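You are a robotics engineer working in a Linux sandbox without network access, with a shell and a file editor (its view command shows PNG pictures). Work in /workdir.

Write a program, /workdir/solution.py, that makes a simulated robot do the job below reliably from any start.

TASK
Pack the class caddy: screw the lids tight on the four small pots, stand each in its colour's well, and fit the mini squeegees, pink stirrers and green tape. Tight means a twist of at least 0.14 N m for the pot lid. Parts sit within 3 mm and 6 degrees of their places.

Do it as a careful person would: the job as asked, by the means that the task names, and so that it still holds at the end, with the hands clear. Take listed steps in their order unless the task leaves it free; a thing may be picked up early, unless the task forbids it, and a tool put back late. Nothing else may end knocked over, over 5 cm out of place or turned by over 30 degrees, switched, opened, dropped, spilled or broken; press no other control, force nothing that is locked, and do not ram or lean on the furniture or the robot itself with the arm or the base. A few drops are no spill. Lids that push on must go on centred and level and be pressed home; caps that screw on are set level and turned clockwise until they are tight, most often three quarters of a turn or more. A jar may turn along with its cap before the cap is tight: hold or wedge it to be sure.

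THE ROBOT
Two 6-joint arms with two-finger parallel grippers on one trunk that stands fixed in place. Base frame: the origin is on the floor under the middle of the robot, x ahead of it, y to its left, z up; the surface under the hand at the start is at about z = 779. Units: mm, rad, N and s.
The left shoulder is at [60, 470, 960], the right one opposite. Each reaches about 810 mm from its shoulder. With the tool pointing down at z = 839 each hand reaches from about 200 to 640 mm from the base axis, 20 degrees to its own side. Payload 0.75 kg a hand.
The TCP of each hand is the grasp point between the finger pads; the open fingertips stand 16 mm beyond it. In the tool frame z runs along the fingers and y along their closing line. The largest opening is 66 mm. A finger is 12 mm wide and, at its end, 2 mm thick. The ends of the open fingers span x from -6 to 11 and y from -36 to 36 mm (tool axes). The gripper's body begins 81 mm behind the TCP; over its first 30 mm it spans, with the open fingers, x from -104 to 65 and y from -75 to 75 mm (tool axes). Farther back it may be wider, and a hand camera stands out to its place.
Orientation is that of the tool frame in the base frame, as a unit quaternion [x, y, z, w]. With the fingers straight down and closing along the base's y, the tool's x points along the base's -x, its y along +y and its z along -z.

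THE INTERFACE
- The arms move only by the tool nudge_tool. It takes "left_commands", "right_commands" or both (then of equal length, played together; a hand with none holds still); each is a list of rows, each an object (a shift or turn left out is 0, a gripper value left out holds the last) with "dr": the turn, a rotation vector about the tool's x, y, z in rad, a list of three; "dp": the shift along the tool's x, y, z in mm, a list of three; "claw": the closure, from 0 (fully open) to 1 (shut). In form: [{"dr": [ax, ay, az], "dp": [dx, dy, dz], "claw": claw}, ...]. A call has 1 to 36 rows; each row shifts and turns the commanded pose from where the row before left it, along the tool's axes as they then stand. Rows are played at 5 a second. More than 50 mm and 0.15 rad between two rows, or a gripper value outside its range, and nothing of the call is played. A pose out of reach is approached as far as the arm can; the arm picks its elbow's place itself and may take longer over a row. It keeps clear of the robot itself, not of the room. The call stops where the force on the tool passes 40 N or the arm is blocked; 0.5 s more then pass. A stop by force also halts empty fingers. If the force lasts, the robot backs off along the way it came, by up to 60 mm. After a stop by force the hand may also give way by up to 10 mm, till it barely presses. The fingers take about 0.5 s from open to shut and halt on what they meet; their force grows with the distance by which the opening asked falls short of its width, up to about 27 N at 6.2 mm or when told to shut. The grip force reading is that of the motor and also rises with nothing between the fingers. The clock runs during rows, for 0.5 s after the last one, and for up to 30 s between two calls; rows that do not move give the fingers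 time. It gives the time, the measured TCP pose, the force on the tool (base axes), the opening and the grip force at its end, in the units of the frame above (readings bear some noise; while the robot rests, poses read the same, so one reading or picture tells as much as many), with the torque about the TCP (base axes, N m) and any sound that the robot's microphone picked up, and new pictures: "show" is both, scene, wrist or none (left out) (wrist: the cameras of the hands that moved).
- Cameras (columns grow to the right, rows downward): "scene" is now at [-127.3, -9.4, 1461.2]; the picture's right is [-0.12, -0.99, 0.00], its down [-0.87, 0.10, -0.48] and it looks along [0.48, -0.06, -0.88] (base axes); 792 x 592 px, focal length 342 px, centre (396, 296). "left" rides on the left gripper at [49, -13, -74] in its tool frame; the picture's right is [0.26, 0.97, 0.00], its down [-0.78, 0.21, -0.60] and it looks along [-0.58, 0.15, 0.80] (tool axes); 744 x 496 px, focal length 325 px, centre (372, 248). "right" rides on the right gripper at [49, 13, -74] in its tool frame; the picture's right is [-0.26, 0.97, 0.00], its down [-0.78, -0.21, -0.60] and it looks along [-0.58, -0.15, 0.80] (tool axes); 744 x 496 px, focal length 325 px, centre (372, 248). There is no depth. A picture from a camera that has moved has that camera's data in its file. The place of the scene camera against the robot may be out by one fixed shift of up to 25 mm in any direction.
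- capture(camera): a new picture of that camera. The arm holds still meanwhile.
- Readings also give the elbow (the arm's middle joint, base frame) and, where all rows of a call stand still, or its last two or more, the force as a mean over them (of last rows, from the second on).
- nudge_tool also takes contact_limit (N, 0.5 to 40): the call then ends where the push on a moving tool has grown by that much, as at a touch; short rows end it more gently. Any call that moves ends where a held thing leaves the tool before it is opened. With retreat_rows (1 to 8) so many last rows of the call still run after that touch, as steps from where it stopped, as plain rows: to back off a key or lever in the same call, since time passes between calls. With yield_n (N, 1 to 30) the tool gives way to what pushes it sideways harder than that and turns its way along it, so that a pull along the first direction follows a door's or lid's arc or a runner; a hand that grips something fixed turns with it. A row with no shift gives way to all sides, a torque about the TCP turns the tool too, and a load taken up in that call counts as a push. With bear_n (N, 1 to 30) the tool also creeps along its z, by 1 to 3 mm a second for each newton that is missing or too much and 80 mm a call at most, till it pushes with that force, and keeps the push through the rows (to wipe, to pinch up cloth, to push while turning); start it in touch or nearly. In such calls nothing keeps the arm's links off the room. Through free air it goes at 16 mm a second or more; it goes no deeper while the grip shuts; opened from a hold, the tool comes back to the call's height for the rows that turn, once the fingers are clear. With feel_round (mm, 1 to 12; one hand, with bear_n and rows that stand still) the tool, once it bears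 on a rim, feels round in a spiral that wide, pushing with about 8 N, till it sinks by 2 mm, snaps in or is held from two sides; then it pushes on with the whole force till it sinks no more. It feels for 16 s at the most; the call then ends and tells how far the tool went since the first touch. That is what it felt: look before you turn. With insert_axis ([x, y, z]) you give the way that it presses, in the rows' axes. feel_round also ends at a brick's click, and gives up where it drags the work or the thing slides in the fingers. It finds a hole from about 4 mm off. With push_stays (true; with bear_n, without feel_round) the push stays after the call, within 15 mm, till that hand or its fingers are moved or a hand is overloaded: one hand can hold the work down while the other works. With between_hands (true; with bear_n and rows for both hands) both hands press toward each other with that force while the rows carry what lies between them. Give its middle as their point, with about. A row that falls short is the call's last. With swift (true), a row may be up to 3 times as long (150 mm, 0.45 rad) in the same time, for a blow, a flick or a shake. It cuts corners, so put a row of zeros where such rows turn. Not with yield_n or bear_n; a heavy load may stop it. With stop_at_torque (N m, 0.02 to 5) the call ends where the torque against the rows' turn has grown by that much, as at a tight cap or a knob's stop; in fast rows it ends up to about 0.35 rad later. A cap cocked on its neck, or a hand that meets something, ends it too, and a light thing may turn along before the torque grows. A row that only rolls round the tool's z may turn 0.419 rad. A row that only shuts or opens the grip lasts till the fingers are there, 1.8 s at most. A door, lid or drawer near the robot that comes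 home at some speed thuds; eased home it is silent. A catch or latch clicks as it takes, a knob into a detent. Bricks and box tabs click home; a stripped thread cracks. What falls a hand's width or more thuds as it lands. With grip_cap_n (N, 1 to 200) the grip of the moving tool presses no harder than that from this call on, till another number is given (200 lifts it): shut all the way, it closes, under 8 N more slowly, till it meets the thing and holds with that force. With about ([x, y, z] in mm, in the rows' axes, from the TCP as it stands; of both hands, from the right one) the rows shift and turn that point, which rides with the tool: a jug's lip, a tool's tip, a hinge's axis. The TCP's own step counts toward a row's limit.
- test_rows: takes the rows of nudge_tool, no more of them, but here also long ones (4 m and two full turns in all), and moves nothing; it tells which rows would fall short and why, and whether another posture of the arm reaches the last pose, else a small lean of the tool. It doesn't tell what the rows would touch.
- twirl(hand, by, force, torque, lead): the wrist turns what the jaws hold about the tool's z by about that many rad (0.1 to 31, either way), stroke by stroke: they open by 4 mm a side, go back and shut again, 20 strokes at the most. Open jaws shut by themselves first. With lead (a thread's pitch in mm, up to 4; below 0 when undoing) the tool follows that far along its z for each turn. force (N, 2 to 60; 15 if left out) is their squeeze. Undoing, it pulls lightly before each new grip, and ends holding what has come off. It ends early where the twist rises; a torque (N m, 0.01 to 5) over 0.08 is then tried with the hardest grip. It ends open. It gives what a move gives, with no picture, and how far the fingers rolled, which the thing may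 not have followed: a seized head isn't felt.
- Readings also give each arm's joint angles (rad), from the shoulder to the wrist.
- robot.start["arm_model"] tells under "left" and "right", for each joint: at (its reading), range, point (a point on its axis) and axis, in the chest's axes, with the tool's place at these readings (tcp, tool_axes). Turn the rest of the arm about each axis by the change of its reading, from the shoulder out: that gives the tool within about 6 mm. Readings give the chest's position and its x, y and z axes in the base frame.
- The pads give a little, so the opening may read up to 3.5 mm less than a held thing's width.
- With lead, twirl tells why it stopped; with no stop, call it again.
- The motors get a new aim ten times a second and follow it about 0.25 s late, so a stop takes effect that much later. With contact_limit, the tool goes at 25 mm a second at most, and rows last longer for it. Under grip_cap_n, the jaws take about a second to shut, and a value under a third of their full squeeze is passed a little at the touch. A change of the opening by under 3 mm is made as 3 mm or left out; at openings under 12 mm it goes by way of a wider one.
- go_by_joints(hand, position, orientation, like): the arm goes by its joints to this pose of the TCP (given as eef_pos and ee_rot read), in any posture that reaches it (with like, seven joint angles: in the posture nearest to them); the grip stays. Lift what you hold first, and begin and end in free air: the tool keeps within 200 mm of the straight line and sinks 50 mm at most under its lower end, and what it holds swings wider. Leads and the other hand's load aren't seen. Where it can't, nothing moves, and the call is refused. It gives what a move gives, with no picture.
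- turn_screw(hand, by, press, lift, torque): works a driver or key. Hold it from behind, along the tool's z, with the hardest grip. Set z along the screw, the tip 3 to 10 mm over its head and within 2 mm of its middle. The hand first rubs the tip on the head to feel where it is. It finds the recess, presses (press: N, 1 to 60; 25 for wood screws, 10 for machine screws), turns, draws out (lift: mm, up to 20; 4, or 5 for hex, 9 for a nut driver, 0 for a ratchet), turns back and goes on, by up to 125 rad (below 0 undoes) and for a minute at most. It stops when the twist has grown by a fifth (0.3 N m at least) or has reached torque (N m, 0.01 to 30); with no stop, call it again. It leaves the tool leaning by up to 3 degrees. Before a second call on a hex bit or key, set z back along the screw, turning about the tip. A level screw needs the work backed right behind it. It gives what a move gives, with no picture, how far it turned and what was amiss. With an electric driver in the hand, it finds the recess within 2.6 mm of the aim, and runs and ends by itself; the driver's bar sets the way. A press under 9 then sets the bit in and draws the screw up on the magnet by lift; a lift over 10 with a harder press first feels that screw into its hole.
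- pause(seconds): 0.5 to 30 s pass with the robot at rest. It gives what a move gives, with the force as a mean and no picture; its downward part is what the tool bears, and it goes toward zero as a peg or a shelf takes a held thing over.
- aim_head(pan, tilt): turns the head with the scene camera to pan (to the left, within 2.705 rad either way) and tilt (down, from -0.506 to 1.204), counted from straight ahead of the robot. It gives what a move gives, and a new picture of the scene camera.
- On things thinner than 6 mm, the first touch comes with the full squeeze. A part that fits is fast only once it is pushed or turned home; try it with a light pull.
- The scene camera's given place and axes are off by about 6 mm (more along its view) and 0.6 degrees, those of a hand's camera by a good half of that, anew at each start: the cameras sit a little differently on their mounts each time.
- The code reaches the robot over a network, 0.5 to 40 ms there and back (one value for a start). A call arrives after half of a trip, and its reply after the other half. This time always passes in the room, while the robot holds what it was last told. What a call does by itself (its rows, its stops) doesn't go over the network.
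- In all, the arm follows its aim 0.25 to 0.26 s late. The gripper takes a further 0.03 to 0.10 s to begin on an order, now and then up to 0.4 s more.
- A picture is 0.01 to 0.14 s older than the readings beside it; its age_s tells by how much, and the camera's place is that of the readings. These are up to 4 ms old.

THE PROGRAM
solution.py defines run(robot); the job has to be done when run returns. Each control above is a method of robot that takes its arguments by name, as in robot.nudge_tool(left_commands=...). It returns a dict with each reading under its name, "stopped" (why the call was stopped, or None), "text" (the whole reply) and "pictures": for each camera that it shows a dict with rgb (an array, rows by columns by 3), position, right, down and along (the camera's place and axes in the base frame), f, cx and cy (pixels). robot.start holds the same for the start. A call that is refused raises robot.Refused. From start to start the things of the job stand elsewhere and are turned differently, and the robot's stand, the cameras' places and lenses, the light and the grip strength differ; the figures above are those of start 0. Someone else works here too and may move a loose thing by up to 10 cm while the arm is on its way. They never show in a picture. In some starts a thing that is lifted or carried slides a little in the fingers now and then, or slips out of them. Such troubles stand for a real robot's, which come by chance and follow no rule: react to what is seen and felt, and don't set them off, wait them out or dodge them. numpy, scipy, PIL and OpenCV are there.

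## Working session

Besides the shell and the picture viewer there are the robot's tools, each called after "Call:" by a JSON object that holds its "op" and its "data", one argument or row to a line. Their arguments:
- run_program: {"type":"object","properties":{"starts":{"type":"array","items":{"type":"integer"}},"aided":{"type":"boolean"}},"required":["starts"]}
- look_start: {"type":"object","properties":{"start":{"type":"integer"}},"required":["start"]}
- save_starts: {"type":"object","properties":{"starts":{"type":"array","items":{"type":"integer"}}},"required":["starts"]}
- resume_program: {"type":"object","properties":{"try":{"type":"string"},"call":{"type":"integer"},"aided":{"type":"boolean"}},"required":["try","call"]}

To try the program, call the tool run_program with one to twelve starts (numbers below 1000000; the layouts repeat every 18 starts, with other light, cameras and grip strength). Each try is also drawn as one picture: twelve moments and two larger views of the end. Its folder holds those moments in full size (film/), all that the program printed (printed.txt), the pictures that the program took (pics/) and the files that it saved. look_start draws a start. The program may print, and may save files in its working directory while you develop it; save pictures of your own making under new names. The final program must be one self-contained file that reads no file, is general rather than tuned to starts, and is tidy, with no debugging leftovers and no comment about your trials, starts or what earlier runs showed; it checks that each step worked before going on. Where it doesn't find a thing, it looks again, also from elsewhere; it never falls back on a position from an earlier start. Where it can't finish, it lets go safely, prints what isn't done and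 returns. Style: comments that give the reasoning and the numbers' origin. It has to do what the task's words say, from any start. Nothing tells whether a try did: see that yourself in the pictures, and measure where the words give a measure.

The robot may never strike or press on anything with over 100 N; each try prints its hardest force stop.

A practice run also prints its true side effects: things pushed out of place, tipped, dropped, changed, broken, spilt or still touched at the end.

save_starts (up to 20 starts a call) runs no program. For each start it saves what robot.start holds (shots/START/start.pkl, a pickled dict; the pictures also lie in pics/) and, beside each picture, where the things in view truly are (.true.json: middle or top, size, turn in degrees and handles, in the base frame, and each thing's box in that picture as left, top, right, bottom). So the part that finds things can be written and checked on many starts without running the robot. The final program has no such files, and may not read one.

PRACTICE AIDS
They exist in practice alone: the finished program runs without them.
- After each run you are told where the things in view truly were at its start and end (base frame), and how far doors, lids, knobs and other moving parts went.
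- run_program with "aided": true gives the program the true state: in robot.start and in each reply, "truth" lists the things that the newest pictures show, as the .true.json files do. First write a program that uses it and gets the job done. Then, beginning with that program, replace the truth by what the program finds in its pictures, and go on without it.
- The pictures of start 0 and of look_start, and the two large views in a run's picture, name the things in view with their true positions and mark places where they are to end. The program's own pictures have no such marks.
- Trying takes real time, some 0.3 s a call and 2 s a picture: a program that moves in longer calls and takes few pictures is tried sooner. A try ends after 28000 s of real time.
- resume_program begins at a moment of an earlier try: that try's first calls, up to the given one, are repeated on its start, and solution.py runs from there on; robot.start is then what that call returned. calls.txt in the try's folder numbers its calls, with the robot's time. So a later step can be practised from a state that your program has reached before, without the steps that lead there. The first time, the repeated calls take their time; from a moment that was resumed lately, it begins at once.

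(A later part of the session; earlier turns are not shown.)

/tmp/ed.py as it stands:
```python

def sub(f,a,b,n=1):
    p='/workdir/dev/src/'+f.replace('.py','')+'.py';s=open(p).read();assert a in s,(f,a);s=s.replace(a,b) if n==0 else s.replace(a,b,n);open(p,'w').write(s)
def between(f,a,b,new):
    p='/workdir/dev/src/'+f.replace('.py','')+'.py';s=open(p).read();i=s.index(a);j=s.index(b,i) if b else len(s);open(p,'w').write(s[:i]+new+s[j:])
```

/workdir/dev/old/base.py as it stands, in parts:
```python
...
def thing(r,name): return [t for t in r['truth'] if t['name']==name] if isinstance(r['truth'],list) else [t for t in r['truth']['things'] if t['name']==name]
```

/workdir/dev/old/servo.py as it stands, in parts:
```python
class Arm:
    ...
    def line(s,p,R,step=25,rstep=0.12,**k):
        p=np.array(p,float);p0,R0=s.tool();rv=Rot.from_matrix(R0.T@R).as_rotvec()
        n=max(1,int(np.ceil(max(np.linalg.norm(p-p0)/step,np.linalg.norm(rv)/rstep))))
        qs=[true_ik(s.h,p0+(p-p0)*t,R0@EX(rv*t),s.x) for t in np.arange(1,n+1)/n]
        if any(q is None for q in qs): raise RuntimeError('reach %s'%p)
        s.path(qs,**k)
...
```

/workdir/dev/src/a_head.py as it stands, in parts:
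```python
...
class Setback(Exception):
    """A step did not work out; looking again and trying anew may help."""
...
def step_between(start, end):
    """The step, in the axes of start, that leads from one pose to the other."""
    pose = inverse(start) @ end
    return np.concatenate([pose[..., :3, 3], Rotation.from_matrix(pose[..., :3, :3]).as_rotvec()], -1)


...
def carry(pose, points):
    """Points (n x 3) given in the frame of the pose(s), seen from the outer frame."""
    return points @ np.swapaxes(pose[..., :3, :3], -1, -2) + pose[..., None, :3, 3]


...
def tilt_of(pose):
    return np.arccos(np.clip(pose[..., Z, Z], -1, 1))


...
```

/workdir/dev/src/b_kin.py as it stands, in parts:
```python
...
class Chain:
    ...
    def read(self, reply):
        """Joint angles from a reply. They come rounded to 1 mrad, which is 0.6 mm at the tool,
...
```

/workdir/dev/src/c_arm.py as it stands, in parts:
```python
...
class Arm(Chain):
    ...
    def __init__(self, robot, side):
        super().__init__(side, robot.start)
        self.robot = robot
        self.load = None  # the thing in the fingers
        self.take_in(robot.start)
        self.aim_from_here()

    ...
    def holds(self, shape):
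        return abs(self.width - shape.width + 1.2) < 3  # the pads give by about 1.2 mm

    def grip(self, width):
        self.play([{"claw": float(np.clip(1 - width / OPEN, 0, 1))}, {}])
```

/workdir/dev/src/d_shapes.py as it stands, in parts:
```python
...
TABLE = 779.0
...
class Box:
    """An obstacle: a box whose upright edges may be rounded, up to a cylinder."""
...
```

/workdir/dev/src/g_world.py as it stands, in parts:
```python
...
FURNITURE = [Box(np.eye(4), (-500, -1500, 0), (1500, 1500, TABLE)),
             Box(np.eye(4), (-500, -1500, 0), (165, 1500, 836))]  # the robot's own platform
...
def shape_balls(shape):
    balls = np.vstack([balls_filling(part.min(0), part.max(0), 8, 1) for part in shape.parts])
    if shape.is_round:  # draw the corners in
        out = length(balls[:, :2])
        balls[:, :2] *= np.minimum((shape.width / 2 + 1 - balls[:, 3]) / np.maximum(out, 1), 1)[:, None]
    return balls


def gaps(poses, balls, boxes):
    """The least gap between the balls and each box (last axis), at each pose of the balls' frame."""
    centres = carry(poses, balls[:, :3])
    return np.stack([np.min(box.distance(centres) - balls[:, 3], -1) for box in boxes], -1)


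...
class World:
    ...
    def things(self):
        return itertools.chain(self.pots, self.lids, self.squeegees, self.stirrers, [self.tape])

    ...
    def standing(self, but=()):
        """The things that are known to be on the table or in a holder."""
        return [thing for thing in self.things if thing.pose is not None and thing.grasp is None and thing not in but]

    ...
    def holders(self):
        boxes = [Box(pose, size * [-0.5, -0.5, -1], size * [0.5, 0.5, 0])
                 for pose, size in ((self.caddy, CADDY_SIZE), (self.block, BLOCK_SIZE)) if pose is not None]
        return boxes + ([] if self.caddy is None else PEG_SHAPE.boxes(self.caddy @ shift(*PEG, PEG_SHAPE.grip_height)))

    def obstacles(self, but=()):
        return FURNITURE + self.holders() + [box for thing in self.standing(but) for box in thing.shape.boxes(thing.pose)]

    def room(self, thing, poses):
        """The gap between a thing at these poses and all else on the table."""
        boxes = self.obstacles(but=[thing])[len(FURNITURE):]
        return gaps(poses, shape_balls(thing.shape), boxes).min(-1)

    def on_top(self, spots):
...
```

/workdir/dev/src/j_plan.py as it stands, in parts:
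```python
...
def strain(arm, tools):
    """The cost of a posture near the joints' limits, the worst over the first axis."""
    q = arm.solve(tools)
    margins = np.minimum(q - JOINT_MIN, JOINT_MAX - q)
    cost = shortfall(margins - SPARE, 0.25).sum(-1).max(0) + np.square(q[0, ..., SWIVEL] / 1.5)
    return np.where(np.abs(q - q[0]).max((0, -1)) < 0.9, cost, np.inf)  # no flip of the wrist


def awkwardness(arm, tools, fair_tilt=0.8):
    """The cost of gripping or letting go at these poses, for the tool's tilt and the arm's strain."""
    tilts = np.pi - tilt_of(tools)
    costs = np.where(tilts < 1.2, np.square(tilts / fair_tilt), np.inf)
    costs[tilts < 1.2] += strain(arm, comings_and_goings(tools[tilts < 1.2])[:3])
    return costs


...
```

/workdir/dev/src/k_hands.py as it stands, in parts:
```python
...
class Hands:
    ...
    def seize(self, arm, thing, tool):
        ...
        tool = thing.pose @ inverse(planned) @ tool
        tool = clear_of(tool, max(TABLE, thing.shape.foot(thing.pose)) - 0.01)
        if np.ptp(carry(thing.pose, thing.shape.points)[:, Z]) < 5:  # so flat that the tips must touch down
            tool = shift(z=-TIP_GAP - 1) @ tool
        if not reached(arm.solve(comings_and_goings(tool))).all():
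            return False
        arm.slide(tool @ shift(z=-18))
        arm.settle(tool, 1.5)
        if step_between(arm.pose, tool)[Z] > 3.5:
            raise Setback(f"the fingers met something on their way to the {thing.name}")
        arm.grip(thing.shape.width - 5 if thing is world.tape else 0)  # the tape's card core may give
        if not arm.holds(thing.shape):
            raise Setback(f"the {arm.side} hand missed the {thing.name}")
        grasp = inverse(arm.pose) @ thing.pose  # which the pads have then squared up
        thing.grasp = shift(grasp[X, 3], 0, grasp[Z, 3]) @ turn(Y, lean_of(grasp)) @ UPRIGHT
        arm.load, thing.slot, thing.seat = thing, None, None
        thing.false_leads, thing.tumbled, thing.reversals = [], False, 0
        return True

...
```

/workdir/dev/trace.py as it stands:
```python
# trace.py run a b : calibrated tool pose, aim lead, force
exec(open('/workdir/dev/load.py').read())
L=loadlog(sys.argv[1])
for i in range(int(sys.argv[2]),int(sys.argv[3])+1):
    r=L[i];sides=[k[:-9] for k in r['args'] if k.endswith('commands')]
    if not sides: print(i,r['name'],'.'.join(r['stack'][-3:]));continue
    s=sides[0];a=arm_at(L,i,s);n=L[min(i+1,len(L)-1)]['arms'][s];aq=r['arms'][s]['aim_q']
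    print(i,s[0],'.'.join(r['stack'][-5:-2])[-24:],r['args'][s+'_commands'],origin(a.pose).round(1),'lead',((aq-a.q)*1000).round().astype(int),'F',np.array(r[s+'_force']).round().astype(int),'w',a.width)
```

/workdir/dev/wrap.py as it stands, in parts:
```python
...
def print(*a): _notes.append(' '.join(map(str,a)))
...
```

View /workdir/runs/056_start1/film.png

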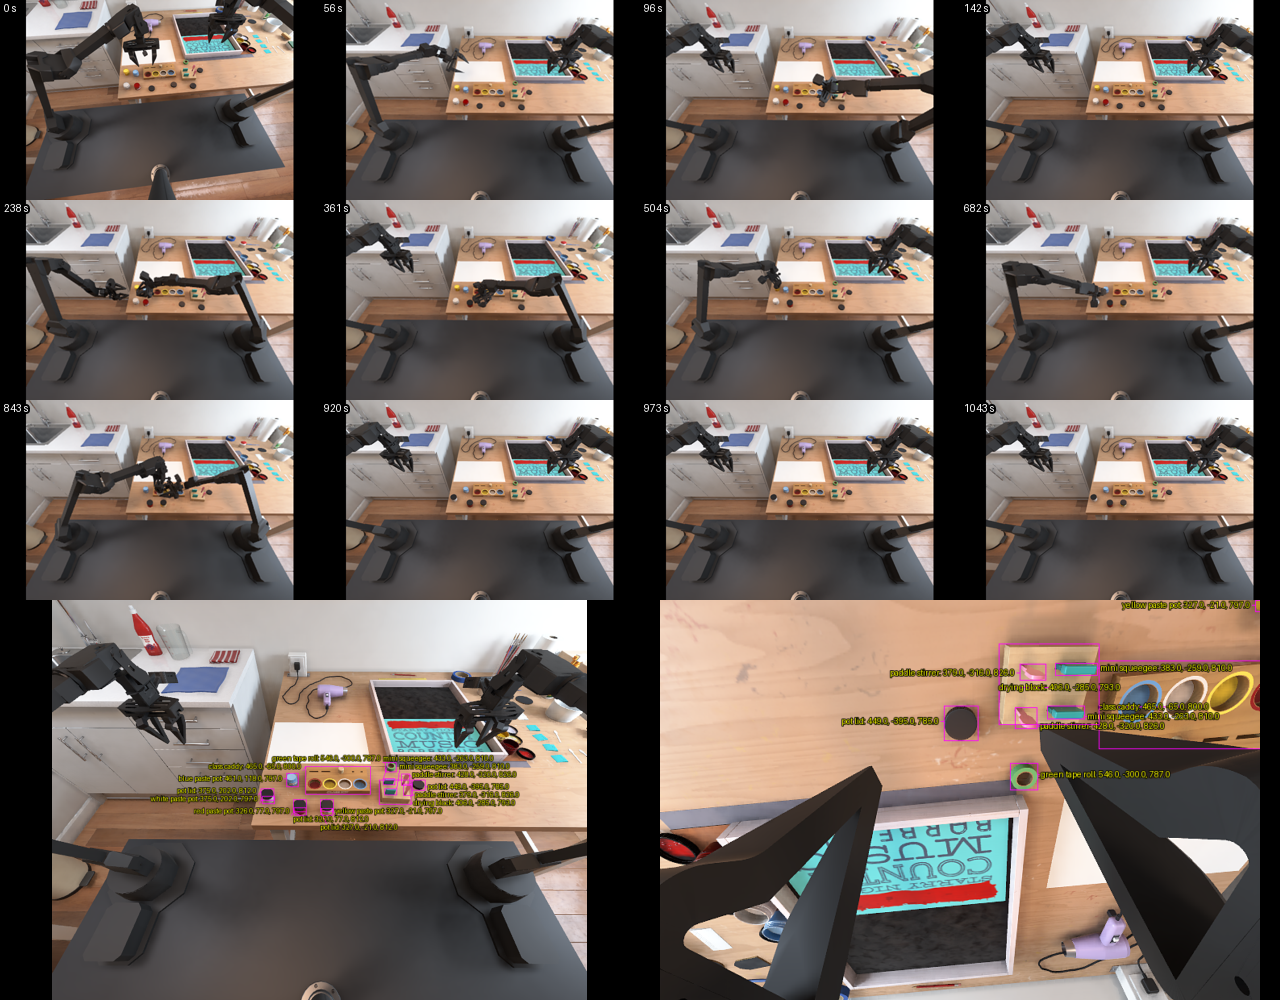

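```bash
cd /workdir; cat dev/src/i_survey.py; grep -c 'no free way' runs/05[2-6]_*/notes.txt runs/049_*/notes.txt 2>/dev/null | grep -v ':0'; grep -h 'no free way\|met something' runs/0{49,52,54,55}_*/printed.txt | sort | uniq -c; python3 dev/trace.py 056_start3 740 756 | cut -c1-200
```

```text
# ---------------------------------------------------------------------------------------------
# Surveying the table
# ---------------------------------------------------------------------------------------------

class Survey:
    """Keeps the world's picture of the table up to date, to within a few mm."""

    HEAD_AIMS = [(0.0, 0.95), (0.3, 0.85), (-0.3, 0.85)]  # pan and tilt
    CADDY_SPREAD = [20, 20, 15, 0.012, 0.012, 0.05]  # the head camera's error, as the task gives it

    def __init__(self, robot, world):
        self.robot, self.world = robot, world
        self.head_aim, self.head_error = self.HEAD_AIMS[0], np.eye(4)

    def head_view(self):
        for arm in self.world.arms:
            self.world.park(arm)
        picture = self.robot.aim_head(pan=self.head_aim[0], tilt=self.head_aim[1])["pictures"]["scene"]
        return View(picture, self.head_error @ camera_reading(picture))

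    def begin(self):
        """Find the caddy, calibrate the arms on it, and bring the head camera into line with them."""
        self.head_error = np.eye(4)
        for self.head_aim in self.HEAD_AIMS:
            view = self.head_view()
            fit = fit_caddy(view, find_caddy(view), self.CADDY_SPREAD, spans=(3, 2, 2, 2))
            if fit.support > 0.6:
                break
        else:
            raise Setback("the caddy is not in sight")
        middle = view.at_height(view.project(np.zeros((1, 3)), fit.pose), CADDY_TOP)[0]
        self.world.set_caddy(shift(*middle) @ turn(Z, yaw_of(fit.pose)))
        Calibration(self.world).run()
        fit = fit_caddy(self.head_view(), fit.pose, self.CADDY_SPREAD, spans=(3, 2, 2, 2))
        if fit.support < 0.6:
            raise Setback("the caddy was moved during the calibration")
        self.head_error = self.world.caddy @ inverse(fit.pose)

    def update(self):
        """Look over the table with the head. What it misses, the hands look for from above."""
        world, view = self.world, self.head_view()
        self.check_caddy(view)
        for thing in world.things:
            if thing.slot is not None and thing.pose is None and world.block is not None:
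                thing.pose = world.block @ thing.slot
        loose = [thing for thing in world.things if thing.seat is None and thing.grasp is None]
        lost = [thing for thing in loose if not self.still_there(view, thing)]
        racked = [thing for thing in loose if thing.slot is not None]
        if racked and all(thing in lost for thing in racked) and self.find_block(view, racked):
            lost = [thing for thing in lost if thing not in racked]
        if any(lid in lost for lid in world.lids):  # it may be on one of these
            lost += [pot for pot in loose if pot.shape is OPEN_POT]
        for thing in lost:
            if thing.pose is not None:
                thing.lose(thing.pose)
        for view in itertools.chain([view], self.hand_views()):
            for thing in world.things:
                if thing.pose is None and self.locate(view, thing) and (thing.tumbled or thing.false_leads):
                    self.confirm(thing)
            if all(thing.pose is not None for thing in world.things):
                break
        if world.area is None:
            world.survey_area()

    def hand_views(self):
        """Views of where things were lost, and then all round the caddy."""
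        world = self.world
        looks = [(thing.last_pose, world.arms) for thing in world.things if thing.pose is None and thing.last_pose is not None]
        looks += [(shift(x, y * np.sign(arm.shoulder[Y])) @ world.caddy, [arm])
                  for arm in world.arms for x, y in ((-130, 40), (-110, 230), (70, 210))]
        for place, arms in looks:
            with suppress(Setback):
                yield world.look_down_on([flat(place, TABLE)], arms, (260, 340))

    def confirm(self, thing):
        """From afar, a thing that may lie anyhow is easily misread."""
        with suppress(Setback):
            view = self.world.look_down_on([thing.pose], self.world.arms, (170, 240))
            self.locate(view, thing)
            sight(self.world, view, thing)

    def check_caddy(self, view):
        world, spread = self.world, [20, 20, 0.5, 0.003, 0.003, 0.1]
        fit = fit_caddy(view.without(world.standing(), 1), world.caddy, spread, spans=(2, 2, 2))
        if fit.support < 0.6:
            poses = world.caddy @ combine(grid((-120, 120), (-120, 120), 4), turn(Z, np.linspace(-0.3, 0.3, 13)))
            moved = fit_caddy(view, best_caddy_pose(view, poses), spread, spans=(3, 2, 2, 2))
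            fit = max(fit, moved, key=lambda each: each.count)
        if np.abs(carry(fit.pose, MARKS) - carry(world.caddy, MARKS)).max() > 4:
            world.set_caddy(fit.pose)

    def still_there(self, view, thing):
        if thing.pose is None:
            return False
        poses = grid((-20, 20), (-20, 20), 4) @ thing.pose
        scores, near = match(view, thing.clearest(), poses, thing.floor()), apart(poses, thing.pose) < 9
        return scores[near].max() > max(TRACE, 0.7 * scores.max())

    def find_block(self, view, racked):
        """The block is wood on wood, so it is found by the parts that stand in it."""
        top, first = TABLE + BLOCK_SIZE[Z], racked[0]
        places = TABLE_GRID @ shift(z=top + first.slot[Z, 3])
        places = places[sample(view.likeness(first.kind), view.project(np.zeros((1, 3)), places))[:, 0] > 0.3]
        poses = combine(places, spins(72)) @ inverse(first.slot)
        for thing in racked:
            poses = poses[worth_matching(view, thing, poses @ thing.slot)] if len(poses) else poses
        if not len(poses):
            return False
        scores = np.mean([match(view, thing, poses @ thing.slot, top + 1.5) for thing in racked], 0)
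        if self.world.block is not None:  # one or two parts say little about its turn
            scores -= 0.1 * np.abs(yaw_of(inverse(self.world.block) @ poses))
        if scores.max() < FOUND:
            return False
        self.world.set_block(poses[np.argmax(scores)])
        return True

    def whereabouts(self, thing):
        """Where and how a thing may be: pairs of the thing in such a state, and its poses in that."""
        world, near = self.world, grid((-6, 6), (-6, 6), 3)

        def state(shape=thing.shape, slot=None, seat=None):
            guess = copy.copy(thing)
            guess.reshape(shape)
            guess.slot, guess.seat = slot, seat
            return guess

        shape = thing.shape
        spots, attitudes = TABLE_GRID, [shape.upright] if shape.is_round else list(spins(24) @ shape.lying)
        if thing.tumbled:
            spots = spots if shape is OPEN_POT else world.on_top(spots)  # an empty well looks like an open pot
            attitudes += list(spins(12) @ shape.lying) if thing.kind == "pot" else []
            for seat in thing.seats if shape is not OPEN_POT else []:
                if not any(other.seat is seat for other in world.standing(but=[thing])):
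                    yield state(seat=seat), near @ world.caddy @ seat
            if thing.first_slot is not None:
                yield state(slot=thing.first_slot), near @ world.block @ thing.first_slot
        for attitude in attitudes:
            yield state(), spots @ attitude
        # A lid that slips may land on a pot, and one that has not taken hold may come off.
        if shape is OPEN_POT and world.lost_lids():
            yield state(SHUT_POT), spots @ SHUT_POT.upright
        if shape is SHUT_POT and not thing.tight:
            yield state(OPEN_POT), spots @ OPEN_POT.upright

    def locate(self, view, thing):
        """Search the whole table for a thing. Just how it stands is left to a close look."""
        world, finds = self.world, []
        if thing.slot is not None and world.block is None:
            return self.find_block(view, [part for part in world.things if part.slot is not None])
        unclaimed = view.without((other for other in world.standing(but=[thing]) if other.tones[-1] == thing.tones[-1]), 1)
        near = world.caddy if thing.last_pose is None else thing.last_pose
        for guess, poses in self.whereabouts(thing):
            poses = poses[worth_matching(view, guess, poses) & unclaimed.shows(view.project(np.zeros((1, 3)), poses))[:, 0]]
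            matches = match(view, guess.clearest(), poses, guess.floor()) - 0.1 * (guess.shape is not thing.shape)
            # Of equal matches the nearer is the likelier, and one that has misled before the less likely.
            scores = matches - apart(poses, near) / 4000 - 0.15 * sum(apart(poses, lead) < 20 for lead in thing.false_leads)
            if thing.pose is not None:  # another view has just shown it there
                scores += 0.3 * (apart(poses, thing.pose) < 20)
            in_holder = guess.slot is not None or guess.seat is not None
            for best in np.argsort(-scores):
                if matches[best] > FOUND and (in_holder or world.room(thing, poses[best]) > -8):
                    finds.append((scores[best], guess, poses[best]))
                    break
        if not finds:
            return False
        _, guess, pose = max(finds, key=lambda find: find[0])
        if thing.shape is OPEN_POT and guess.shape is SHUT_POT:
            world.put_lid_on(thing, world.lost_lids()[0])
        elif guess.shape is not thing.shape:
            world.take_lid_off(thing).tumbled = True
        thing.pose, thing.slot, thing.seat = pose, guess.slot, guess.seat
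        return True
runs/056_start3/notes.txt:1
      2 fit a squeegee at -45 mm: the fingers met something on their way to the squeegee
      1 fit a squeegee at -95 mm: the fingers met something on their way to the squeegee
      1 fit a stirrer at +103 mm: the fingers met something on their way to the stirrer
      1 fit a tape at +15 mm: the fingers met something on their way to the tape
      1 shut the blue pot for packing: the fingers met something on their way to the lid
      3 shut the blue pot for packing: the left arm has no free way
      1 shut the yellow pot for packing: the fingers met something on their way to the lid
740 l settle.slide.follow 1 [396.8 -48.6 890.7] lead [ -5  -4 -16   4  13   3] F [-2 12  5] w 65.9
741 l settle.slide.follow 1 [396.6 -49.  890.6] lead [ -4  -6 -13  10  10   3] F [-2 11  4] w 65.9
742 l settle.slide.follow 1 [396.3 -48.2 889. ] lead [-4 -7 -1  8 10  3] F [ 1 -5  1] w 65.9
743 l shut.tighten.reach_in 2 [395.1 -48.6 887.9] lead [-2 -7 -4  7 12  5] F [-1  3  5] w 41.4
744 r wist_tight.twist_by.roll 2 [399.6 -47.6 923.3] lead [ -1 -19 -12  -1   6  23] F [11 12  3] w 44.2
745 r wist_tight.twist_by.roll 2 [399.8 -47.5 923.1] lead [  0 -23  -8   0   1  34] F [8 8 3] w 44.2
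746 r wist_tight.twist_by.roll 2 [400.2 -47.4 922.4] lead [  0 -22 -11   1   6  42] F [ 4  4 -1] w 44.2
747 r ighten.twist_tight.relax 1 [400.2 -47.5 922.4] lead [  0 -23  -8   0   0   0] F [ 3  3 -1] w 44.2
748 l shut.tighten.withdraw 2 [395.8 -46.9 886.5] lead [-3 -9 -4 10  7 -2] F [-2  5  4] w 65.9
749 l withdraw.slide.follow 6 [325.3 -41.9 891.4] lead [ -1 -31  -3   2  13  -1] F [  3 -14  -8] w 65.9
750 l run.work.attempt 1 [325.2 -41.5 891.4] lead [ -1 -30  -5   3  13   0] F [  3 -13  -9] w 65.9
751 l attempt.back_off.relax 1 [325.3 -41.4 891.5] lead [  0 -26  -7   5   2   0] F [ 0  0 -4] w 65.9
752 l work.attempt.back_off 2 [325.2 -41.5 891.8] lead [  0 -26  -6   5   1   0] F [ 0 -1 -3] w 65.9
753 l back_off.slide.follow 5 [276.8 -37.9 896.4] lead [ -1 -33  -2   0   9  -1] F [  1 -11  -8] w 65.9
754 go_by_joints attempt.back_off.agree_on_aim
755 r run.work.attempt 1 [400.3 -47.4 922.9] lead [  1 -22  -8  -1   0   0] F [ 2  4 -1] w 44.2
756 r back_off.slide.follow 4 [399.7 -48.5 956.2] lead [  1 -28 -35  -1  17   8] F [ 1  2 -7] w 44.2
```

```bash
cd /workdir; cat > /tmp/t2.py <<'E'
import json,glob,numpy as np,cv2,os
T=[]
for s in range(18):
    d=f'shots/{s}/pics'
    f=sorted(glob.glob(d+'/*scene.png'))
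    if not f: continue
    img=cv2.imread(f[0]);c=json.load(open(f[0][:-4]+'.json'))
    P=np.array(c['position']);R=np.array([c['right'],c['down'],c['along']])
    xs,ys=np.meshgrid(np.arange(900,200,-2.),np.arange(500,-700,-2.),indexing='ij')
    tr=json.load(open(f[0][:-4]+'.true.json'))
    p=(np.stack([xs,ys,np.full_like(xs,779)],-1)-P)@R.T
    u=p[...,0]/p[...,2]*c['f']+c['cx'];v=p[...,1]/p[...,2]*c['f']+c['cy']
    o=cv2.remap(img,u.astype('f4'),v.astype('f4'),cv2.INTER_CUBIC)
    for x in (500,600,700): cv2.line(o,(0,(900-x)//2),(600,(900-x)//2),(0,255,0) if x==600 else (255,255,0),1)
    cv2.putText(o,str(s),(3,14),0,0.6,(0,0,255),2)
    T.append(o)
T=T[:12]
cv2.imwrite('/tmp/ov.png',np.vstack([np.hstack(T[i:i+3]) for i in range(0,len(T)-2,3)]))
print(len(T))
E
python3 /tmp/t2.py; ls shots | head -30 | tr '\n' ' '
```

```text
12
0 1 10 100 1003 11 12 123456 13 14 15 16 17 18 19 2 257 3 37 4 5 5008 6 7 77777 8 9 900001 
```

View /tmp/ov.png

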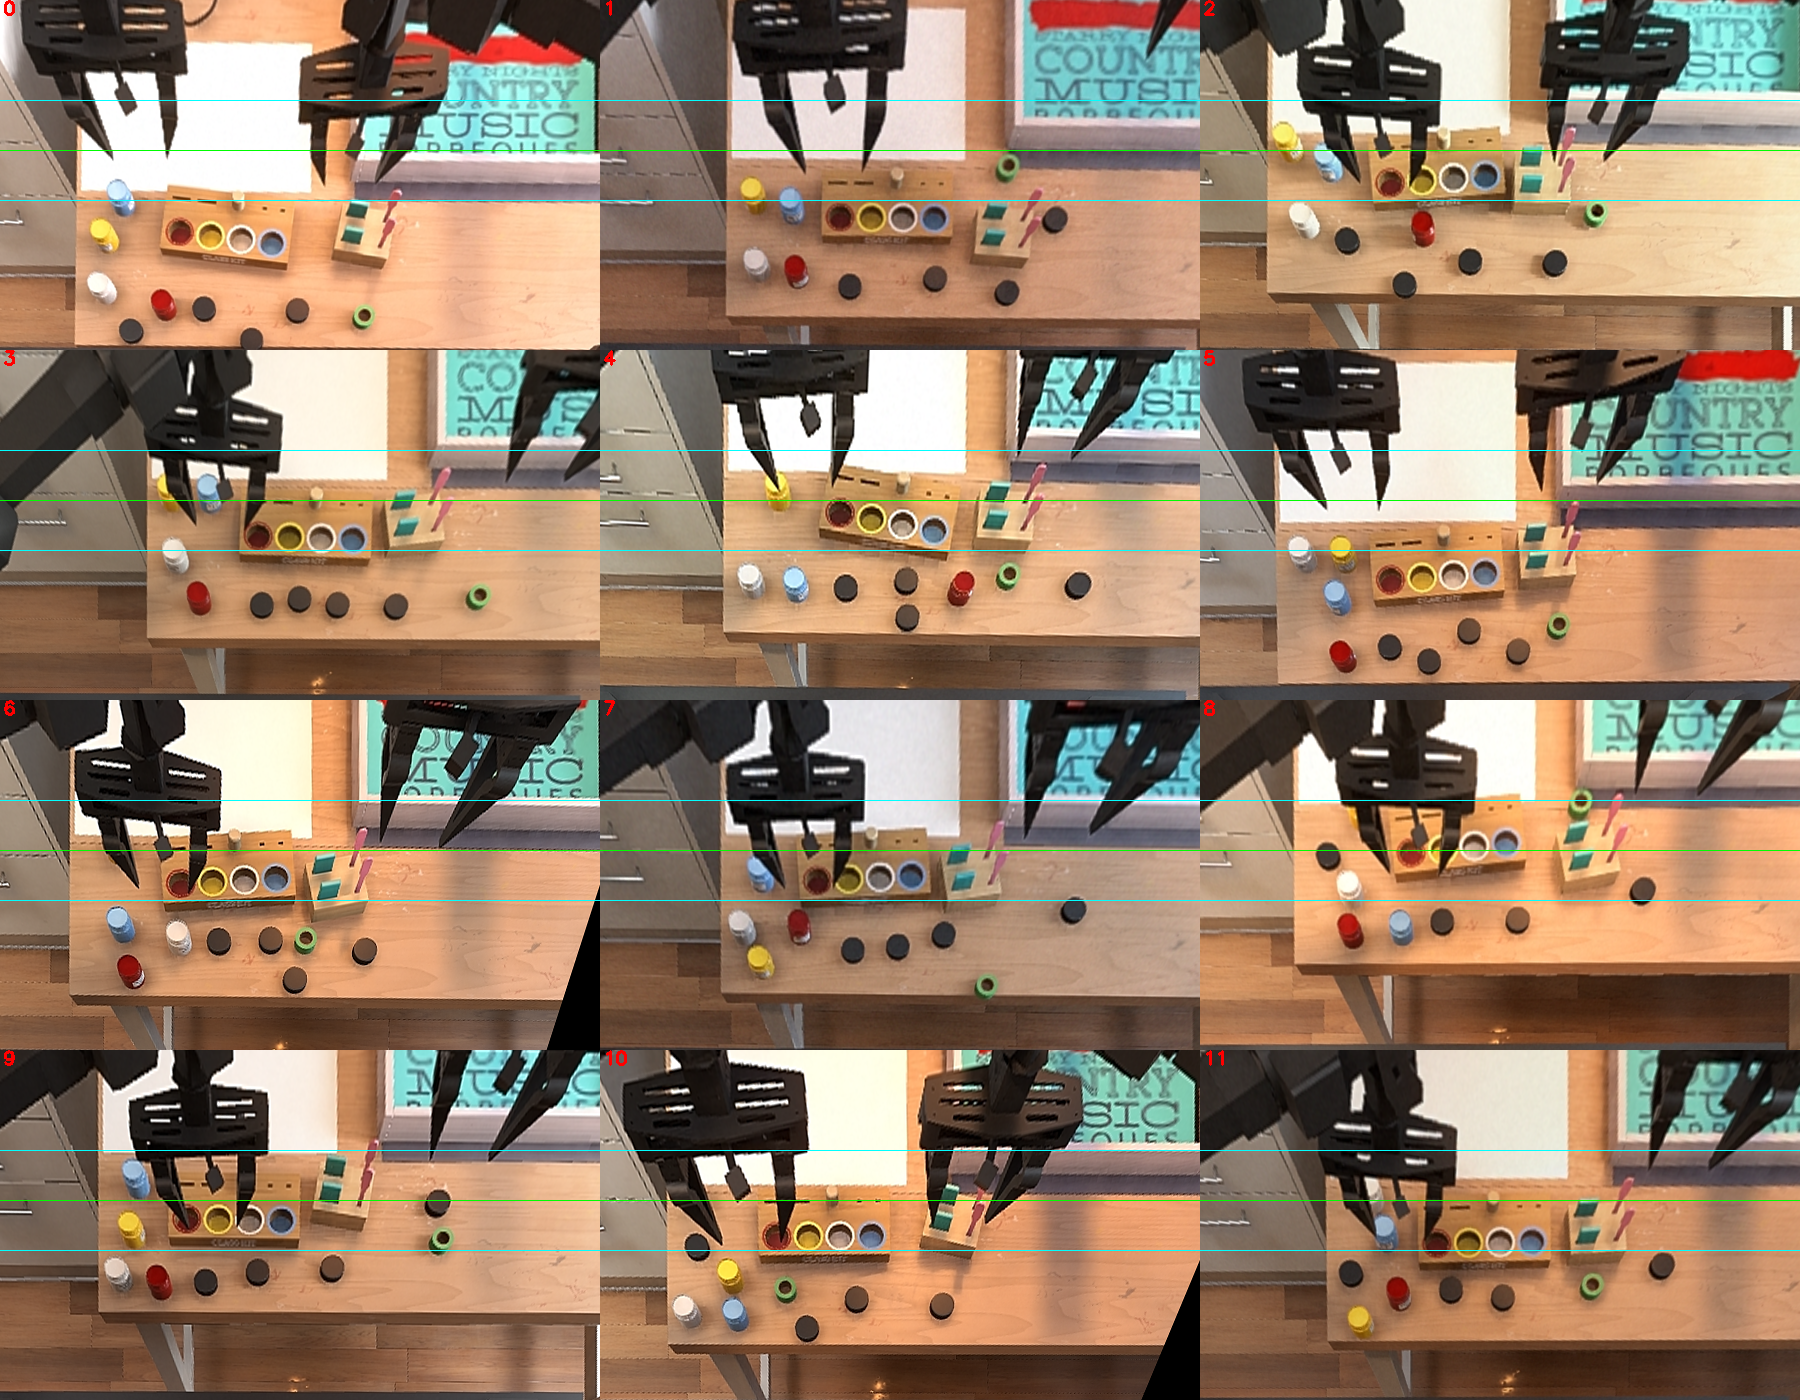

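```bash
cd /workdir; cat > /tmp/e.py <<'E'
exec(open('/tmp/ed.py').read())
sub('g_world','''    def obstacles(self, but=()):
        return FURNITURE + self.holders() + [box for thing in self.standing(but) for box in thing.shape.boxes(thing.pose)]

    def room(self, thing, poses):
        """The gap between a thing at these poses and all else on the table."""
        boxes = self.obstacles(but=[thing])[len(FURNITURE):]
        return gaps(poses, shape_balls(thing.shape), boxes).min(-1)
''','''    def boxes(self, but):
        return self.holders() + [box for thing in self.standing(but) for box in thing.shape.boxes(thing.pose)]

    def backdrop(self):
        """Close behind the task's things lies other gear; its printing frame stands 45 mm high."""
        if self.area is None:
            return []
        far = max([self.area.max_bound[X]] + [carry(thing.pose, thing.shape.points)[:, X].max() for thing in self.standing()])
        return [Box(np.eye(4), (far + 30, -1500, 0), (1500, 1500, TABLE + 50))]

    def obstacles(self, but=()):
        return FURNITURE + self.backdrop() + self.boxes(but)

    def room(self, thing, poses):
        """The gap between a thing at these poses and the task's other things."""
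        return gaps(poses, shape_balls(thing.shape), self.boxes(but=[thing])).min(-1)
''')
sub('c_arm','''        self.load = None  # the thing in the fingers
''','''        self.load = None  # the thing in the fingers
        self.snags = []  # tool poses at which a grip has failed
''')
sub('j_plan','''    """The cost of gripping or letting go at these poses, for the tool's tilt and the arm's strain."""
    tilts = np.pi - tilt_of(tools)
    costs = np.where(tilts < 1.2, np.square(tilts / fair_tilt), np.inf)
''','''    """The cost of gripping or letting go at these poses, for the tool's tilt and the arm's strain."""
    tilts = np.pi - tilt_of(tools)
    costs = np.where(tilts < 1.2, np.square(tilts / fair_tilt), np.inf)
    for snag in arm.snags:  # within about 30 mm and 0.4 rad, it is likely to fail again
        costs += 2 * np.exp(-np.square((tools - snag) / [0.6, 0.6, 0.6, 30]).sum((-2, -1)))
''')
sub('k_hands','''        if step_between(arm.pose, tool)[Z] > 3.5:
            raise Setback(f"the fingers met something on their way to the {thing.name}")
        arm.grip(thing.shape.width - 5 if thing is world.tape else 0)  # the tape's card core may give
        if not arm.holds(thing.shape):
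            raise Setback(f"the {arm.side} hand missed the {thing.name}")
''','''        has_arrived = step_between(arm.pose, tool)[Z] < 3.5
        if has_arrived:
            arm.grip(thing.shape.width - 5 if thing is world.tape else 0)  # the tape's card core may give
        if not (has_arrived and arm.holds(thing.shape)):
            arm.snags.append(tool)
            raise Setback(f"the {arm.side} hand {'missed' if has_arrived else 'stopped short of'} the {thing.name}")
''')
E
python3 /tmp/e.py; grep -n 'FURNITURE\|\.boxes(' dev/src/*.py | cut -c1-160; cat dev/src/l_pack.py; cat dev/plan_world.py | head -40
```

```text
dev/src/g_world.py:12:FURNITURE = [Box(np.eye(4), (-500, -1500, 0), (1500, 1500, TABLE)),
dev/src/g_world.py:155:        return boxes + ([] if self.caddy is None else PEG_SHAPE.boxes(self.caddy @ shift(*PEG, PEG_SHAPE.grip_height)))
dev/src/g_world.py:158:        return self.holders() + [box for thing in self.standing(but) for box in thing.shape.boxes(thing.pose)]
dev/src/g_world.py:168:        return FURNITURE + self.backdrop() + self.boxes(but)
dev/src/g_world.py:172:        return gaps(poses, shape_balls(thing.shape), self.boxes(but=[thing])).min(-1)
dev/src/g_world.py:250:            boxes += other.load.shape.boxes(other.pose @ other.load.grasp)
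dev/src/l_pack.py:41:        boxes = FURNITURE + self.with_caddy(caddy).holders()
dev/src/l_pack.py:42:        boxes += [box for pot in world.pots for box in SHUT_POT.boxes(caddy @ pot.seats[0])]
dev/src/l_pack.py:48:                boxes += shape.boxes(caddy @ seat)


# ---------------------------------------------------------------------------------------------
# Fitting things into the caddy
# ---------------------------------------------------------------------------------------------

def lean_cost(shape, arm, grasp):
    """A round thing is so low that a hand which leans far brushes the table as it takes it. A thin part
    whose foot leans away from the camera is hidden by its own head, and one that leans too far the
    other way points out of the picture."""
    lean = lean_of(grasp)
    if shape.is_round:
        return 15.0 * (np.abs(lean) > 0.8)
    hidden, beyond = (-0.8 < lean) & (lean < -0.2), (shape.grip_height + 8) * np.sin(lean) > 43
    return 25.0 * hidden + 14.0 * (beyond | (lean <= -0.8))


def grips_at(pose, turns):
    return clear_of((pose @ turns)[:, None] @ inverse(GRASPS), CADDY_TOP)


class Puller:
    """The back row of a caddy that stands far off is hard or impossible to reach over the pots.
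    It is then first drawn nearer, by the wall between its middle wells."""

    PULL = 36.0  # leaves a margin to the 5 cm by which a thing may end out of place
    WALL = shift(*np.mean(list(WELLS.values()), 0))

    def __init__(self, world):
        self.world, self.done = world, False

    def with_caddy(self, pose):
        world = copy.copy(self.world)
        world.caddy = pose
        return world

    def back_row_cost(self, caddy):
        """The cost of filling the back row, were the caddy to stand there."""
        world, costs = self.world, []
        caddy = caddy @ shift(y=5)  # it may yet be nudged away by this much
        boxes = FURNITURE + self.with_caddy(caddy).holders()
        boxes += [box for pot in world.pots for box in SHUT_POT.boxes(caddy @ pot.seats[0])]
        for thing in world.squeegees[0], world.stirrers[0], world.tape:
            shape = thing.shape
            for seat in thing.seats:
                costs.append(best_grip(world, grips_at(caddy @ seat, shape.alike), shape.width + RELEASE, boxes,
                                       partial(lean_cost, shape, grasp=GRASPS))[0])
                boxes += shape.boxes(caddy @ seat)
        say('  seats',np.array(costs))
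        return sum(costs)

    def run(self):
        world = self.world
        pulls = shift(y=-np.arange(0, self.PULL + 1, 4))
        room = self.with_caddy(None).room(Thing("caddy", CADDY), world.caddy @ pulls)
        pull = pulls[np.flatnonzero(room > min(room[0] - 1, 8))[-1]]
        self.done = self.back_row_cost(world.caddy) < self.back_row_cost(world.caddy @ pull) + RELAY_COST
        if self.done:
            return
        cost, arm, tool = best_grip(world, grips_at(world.caddy @ self.WALL, spins(2)), 30, world.obstacles())
        if cost == np.inf:
            raise Setback("no grip gets at the caddy")
        tool = inverse(world.caddy) @ shift(z=-TIP_GAP - 10) @ tool  # the tips go 10 mm into the wells
        arm.grip(30)
        world.travel(arm, arm.solve(shift(z=LIFT) @ world.caddy @ tool @ shift(z=-LOOK_BACK / 2)))
        if not sight_caddy(hand_view(arm), world, self.WALL):
            raise Setback("the caddy is not where it was seen")
        arm.slide(shift(z=20) @ world.caddy @ tool)
        arm.settle(world.caddy @ tool, 2.5)
        arm.grip(0)
        if 9 < arm.width < 26:  # the wall is 13 mm thick at its thinnest
            self.done = True  # whatever comes of it, a second pull could take it too far
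            hold = inverse(world.caddy) @ arm.pose
            arm.settle(world.caddy @ pull @ hold, 3)
            arm.relax()
            world.set_caddy(arm.pose @ inverse(hold))
        arm.grip(30)
        arm.slide(shift(z=LIFT) @ arm.pose)
        if not self.done:
            raise Setback("the fingers missed the caddy")


def check_seat(world, view, thing, from_above=False):
    """The slots let a thin part lean by up to 8 degrees, more than the task's 6. A stirrer can
    also turn by as much, which shows only from above."""
    thing.packed, seat = False, world.caddy @ thing.seat
    turned = yaw_of(inverse(seat) @ sight(world, view, thing))
    miss = step_between(seat, thing.pose)
    if thing.shape.is_round:  # once it is in, it has under 1 mm of play, and the wide view from above reads it poorly
        thing.packed = length(miss[:3]) < (6 if from_above else 3)
    else:  # 6 degrees are 0.105 rad, of which the readings' error takes the rest
        askew = length(miss[3:]) > 0.08 or from_above and thing.shape is STIRRER and abs(turned) > 0.07
        thing.packed = abs(miss[Z]) < 3 and not askew
    say('  seat',thing.name,np.r_[miss[:5],turned],thing.packed)


class Fitting:
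    """Takes a thing to its seat: by eye as far as that goes, and then by feel.
    Heights are those of the thing's foot over the mouth of its hole, or the top of its peg."""

    # A hole has about 0.75 mm of play, and the arm lands as far astray by chance, so it may take a
    # few pecks. They spread along y, the camera's line of sight, where the picture tells least.
    PECKS = (0, 0, -1.2, 1.2, 0, -2.2, 2.2, -1.2, 1.2, 0)

    def __init__(self, hands, things, seat):
        self.hands, self.world, self.seat = hands, hands.world, seat
        self.thing = next((thing for thing in things if thing.seat is seat), None)
        self.in_place = self.thing is not None
        pose = self.take_in_place() if self.in_place else self.fetch([thing for thing in things if thing.seat is None])
        self.depth = PEG_HEIGHT if self.thing is self.world.tape else HOLE_DEPTH
        self.foot = shift(z=-self.thing.shape.grip_height)
        self.mouth = inverse(self.world.caddy) @ pose @ self.foot @ shift(z=self.depth)
        # The hand looks from a height at which the hole shows: a thing that hangs straight hides it from low down.
        self.vantage = [0.0, 0.0, np.interp(abs(lean_of(self.thing.grasp)), (0.1, 0.4), (26, 14))]

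    def fetch(self, things):
        """Take hold of one of these. Gives its pose in the seat, turned as the arm likes it."""
        # The tape slides down its peg by itself, so the fingers need no room right at the bottom.
        rise = shift(z=PEG_HEIGHT / 3 * (self.world.tape in things))
        goal = self.world.caddy @ self.seat @ rise, CADDY_TOP, partial(lean_cost, things[0].shape)
        self.thing = self.hands.easiest(things, *goal)
        leg = self.hands.bring(self.thing, *goal)
        self.arm = leg.arm
        return leg.pose @ inverse(rise)

    def take_in_place(self):
        """What is in its seat but askew is set right there. Pulled out, it could jam and lift the caddy."""
        world, thing = self.world, self.thing

        def cost_askew(arm):  # the grip has to suit the thing upright; as it stands, bare reach will do
            reaches = reached(arm.solve(comings_and_goings(askew @ tools))).all(0)
            return np.where(reaches, np.minimum(awkwardness(arm, askew @ tools), 20), np.inf)

        self.hands.hold_nothing_but(None)
        for _ in range(3):
            seat = world.caddy @ self.seat
            tools, askew = grips_at(seat, thing.shape.alike), thing.pose @ inverse(seat)
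            cost, self.arm, tool = best_grip(world, tools, opening_for(thing), world.obstacles(but=[thing]), cost_askew)
            if cost < np.inf and self.hands.seize(self.arm, thing, askew @ tool):
                poses = world.caddy @ self.seat @ thing.shape.alike
                return poses[np.argmin(np.abs(yaw_of(inverse(poses) @ self.arm.pose @ thing.grasp)))]
        raise Setback(f"no grip gets at the {thing.name}")

    def tool_at(self, x, y, height):
        return self.world.caddy @ self.mouth @ shift(x, y, height) @ inverse(self.thing.grasp @ self.foot)

    def foot_place(self):
        return origin(inverse(self.world.caddy @ self.mouth) @ self.arm.pose @ self.thing.grasp @ self.foot)

    def best_vantage(self, view, tried):
        """Where else the hand can stand for its camera to see the caddy past the fingers and the pots."""
        world, arm = self.world, self.arm
        places = np.array(list(itertools.product(range(-40, 41, 20), range(-60, 61, 15), (14, 26, 40))))
        ways = self.tool_at(*np.moveaxis(np.linspace(places, [0, 0, 9], 5), -1, 0))
        free = gaps(ways, world.balls(arm), world.obstacles()).min((0, -1)) > 3
        free &= reached(arm.solve(ways[0])) & (length(places[:, None] - tried).min(1) > 18)
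        scores = np.full(len(places), -np.inf)
        for i in np.flatnonzero(free):
            there = copy.copy(view)
            there.camera = ways[0, i] @ arm.mount
            shows = there.without(world.standing()).shows(there.project(MARKS, world.caddy))
            scores[i] = min(shows @ nearness(self.seat), 30) - length(places[i]) / 10  # 30: two slots' worth
        return places[np.argmax(scores)] if free.any() else tried[0]

    def aim(self):
        tried = []
        for _ in range(3):
            self.world.travel(self.arm, self.arm.solve(self.tool_at(*self.vantage)))
            view = hand_view(self.arm)
            self.hands.sight_load(view, self.arm)
            if sight_caddy(view, self.world, self.seat):
                return
            tried.append(self.vantage)
            self.vantage = self.best_vantage(view, tried)
            say('  vantage',self.vantage)
        raise Setback("the caddy is not where it was seen")

    def goes_in(self, y):
        """One peck. On the rim, the 5 mm that the arm lacks make a push of some 8 N, which may swing
        the thing round in the fingers; hence each peck has a look of its own."""
        self.aim()
        self.arm.slide(self.tool_at(0, y, 5))
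        self.arm.slide(self.tool_at(0, y, -5.5))
        self.t.append(self.foot_place())
        return self.foot_place()[Z] < -3

    def goes_home(self, y):
        """The thing may give way in the fingers rather than go into the hole, so the picture decides."""
        grasp = self.thing.grasp
        # A finger may come to rest on a lid first. From half way in, a round thing slides home by itself.
        enough = -self.depth / 2 if self.thing.shape.is_round else -self.depth + 2.5
        for _ in range(2):
            self.arm.slide(self.tool_at(0, y, -self.depth - 2))
            self.hands.sight_load(hand_view(self.arm), self.arm, CADDY_TOP + 1.5)
            self.t+=['home', self.foot_place()]
            if self.foot_place()[Z] < enough:
                # With its foot hidden, only how far it has slid is seen better than before.
                self.thing.grasp = grasp @ shift(z=step_between(grasp, self.thing.grasp)[Z])
                return True
            if self.foot_place()[Z] > -3 or length(self.foot_place()[:2]) > 4:
                break
        return False

    def peck_home(self):
        """Gives the offset along y at which the thing went home."""
        for y in self.PECKS:
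            if self.goes_in(y) and self.goes_home(y / 2):
                return y / 2
            self.arm.slide(shift(z=8 - self.foot_place()[Z]) @ self.arm.pose)
        say(' ',*self.t,'lean %.2f'%lean_of(self.thing.grasp))
        self.hands.set_aside(self.arm)  # for a fresh grip
        raise Setback(f"the {self.thing.name} would not go into its place")

    def run(self):
        arm, thing, y = self.arm, self.thing, 0.0
        self.t=[]
        if self.in_place and self.foot_place()[Z] < -self.depth / 2:
            for height in 4, -2:  # it only has to come off the bottom, so that its foot can get to the middle
                arm.slide(self.tool_at(0, y, height - self.depth))
                self.t+=['inside' if height>0 else 'home',self.foot_place()]
        else:
            y = self.peck_home()
        say(' ',*self.t,'lean %.2f'%lean_of(thing.grasp))
        if not thing.shape.is_round:  # it stays as upright as it is let go
            arm.settle(self.tool_at(0, y, -self.depth - 0.5), (1.2, 1, 4))
        say('  release',self.foot_place())
        thing.seat = self.seat
        self.hands.let_go(arm)
        thing.pose = self.world.caddy @ self.seat
        view = hand_view(arm)
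        sight_caddy(view, self.world, self.seat)  # it may have been nudged
        check_seat(self.world, view, thing)
        if not thing.packed:
            raise Setback(f"the {thing.name} does not sit right")
exec(open('/workdir/dev/data.py').read())
def world_for(n):
    st=pickle.load(open('/workdir/shots/%d/start.pkl'%n,'rb'))
    TR={}
    for f in glob.glob('/workdir/shots/%d/pics/*.true.json'%n):
        d=json.load(open(f));d=d if isinstance(d,list) else d.get('things',d)
        for t in d: TR[t['name'],tuple(t['centre'])]=t
    TR=list(TR.values());T=true_things(TR)
    w=World([Arm(FakeRobot(st),s) for s in('left','right')]);w.set_caddy(true_caddy(TR))
    for t in w.things:
        x=next((x for x in T if x[0]==t.tones[0]),None)
        if x: T=[y for y in T if y is not x];t.pose=x[2]
    b=[t for t in TR if 'block' in t['name']][0];w.block=shift(*b['centre'][:2],808)@turn(Z,np.radians(b['yaw']))
    w.survey_area()
    return w
if __name__=='__main__':
  for n in range(18):
    w=world_for(n);print(n,len(w.standing()),end='; ')
```

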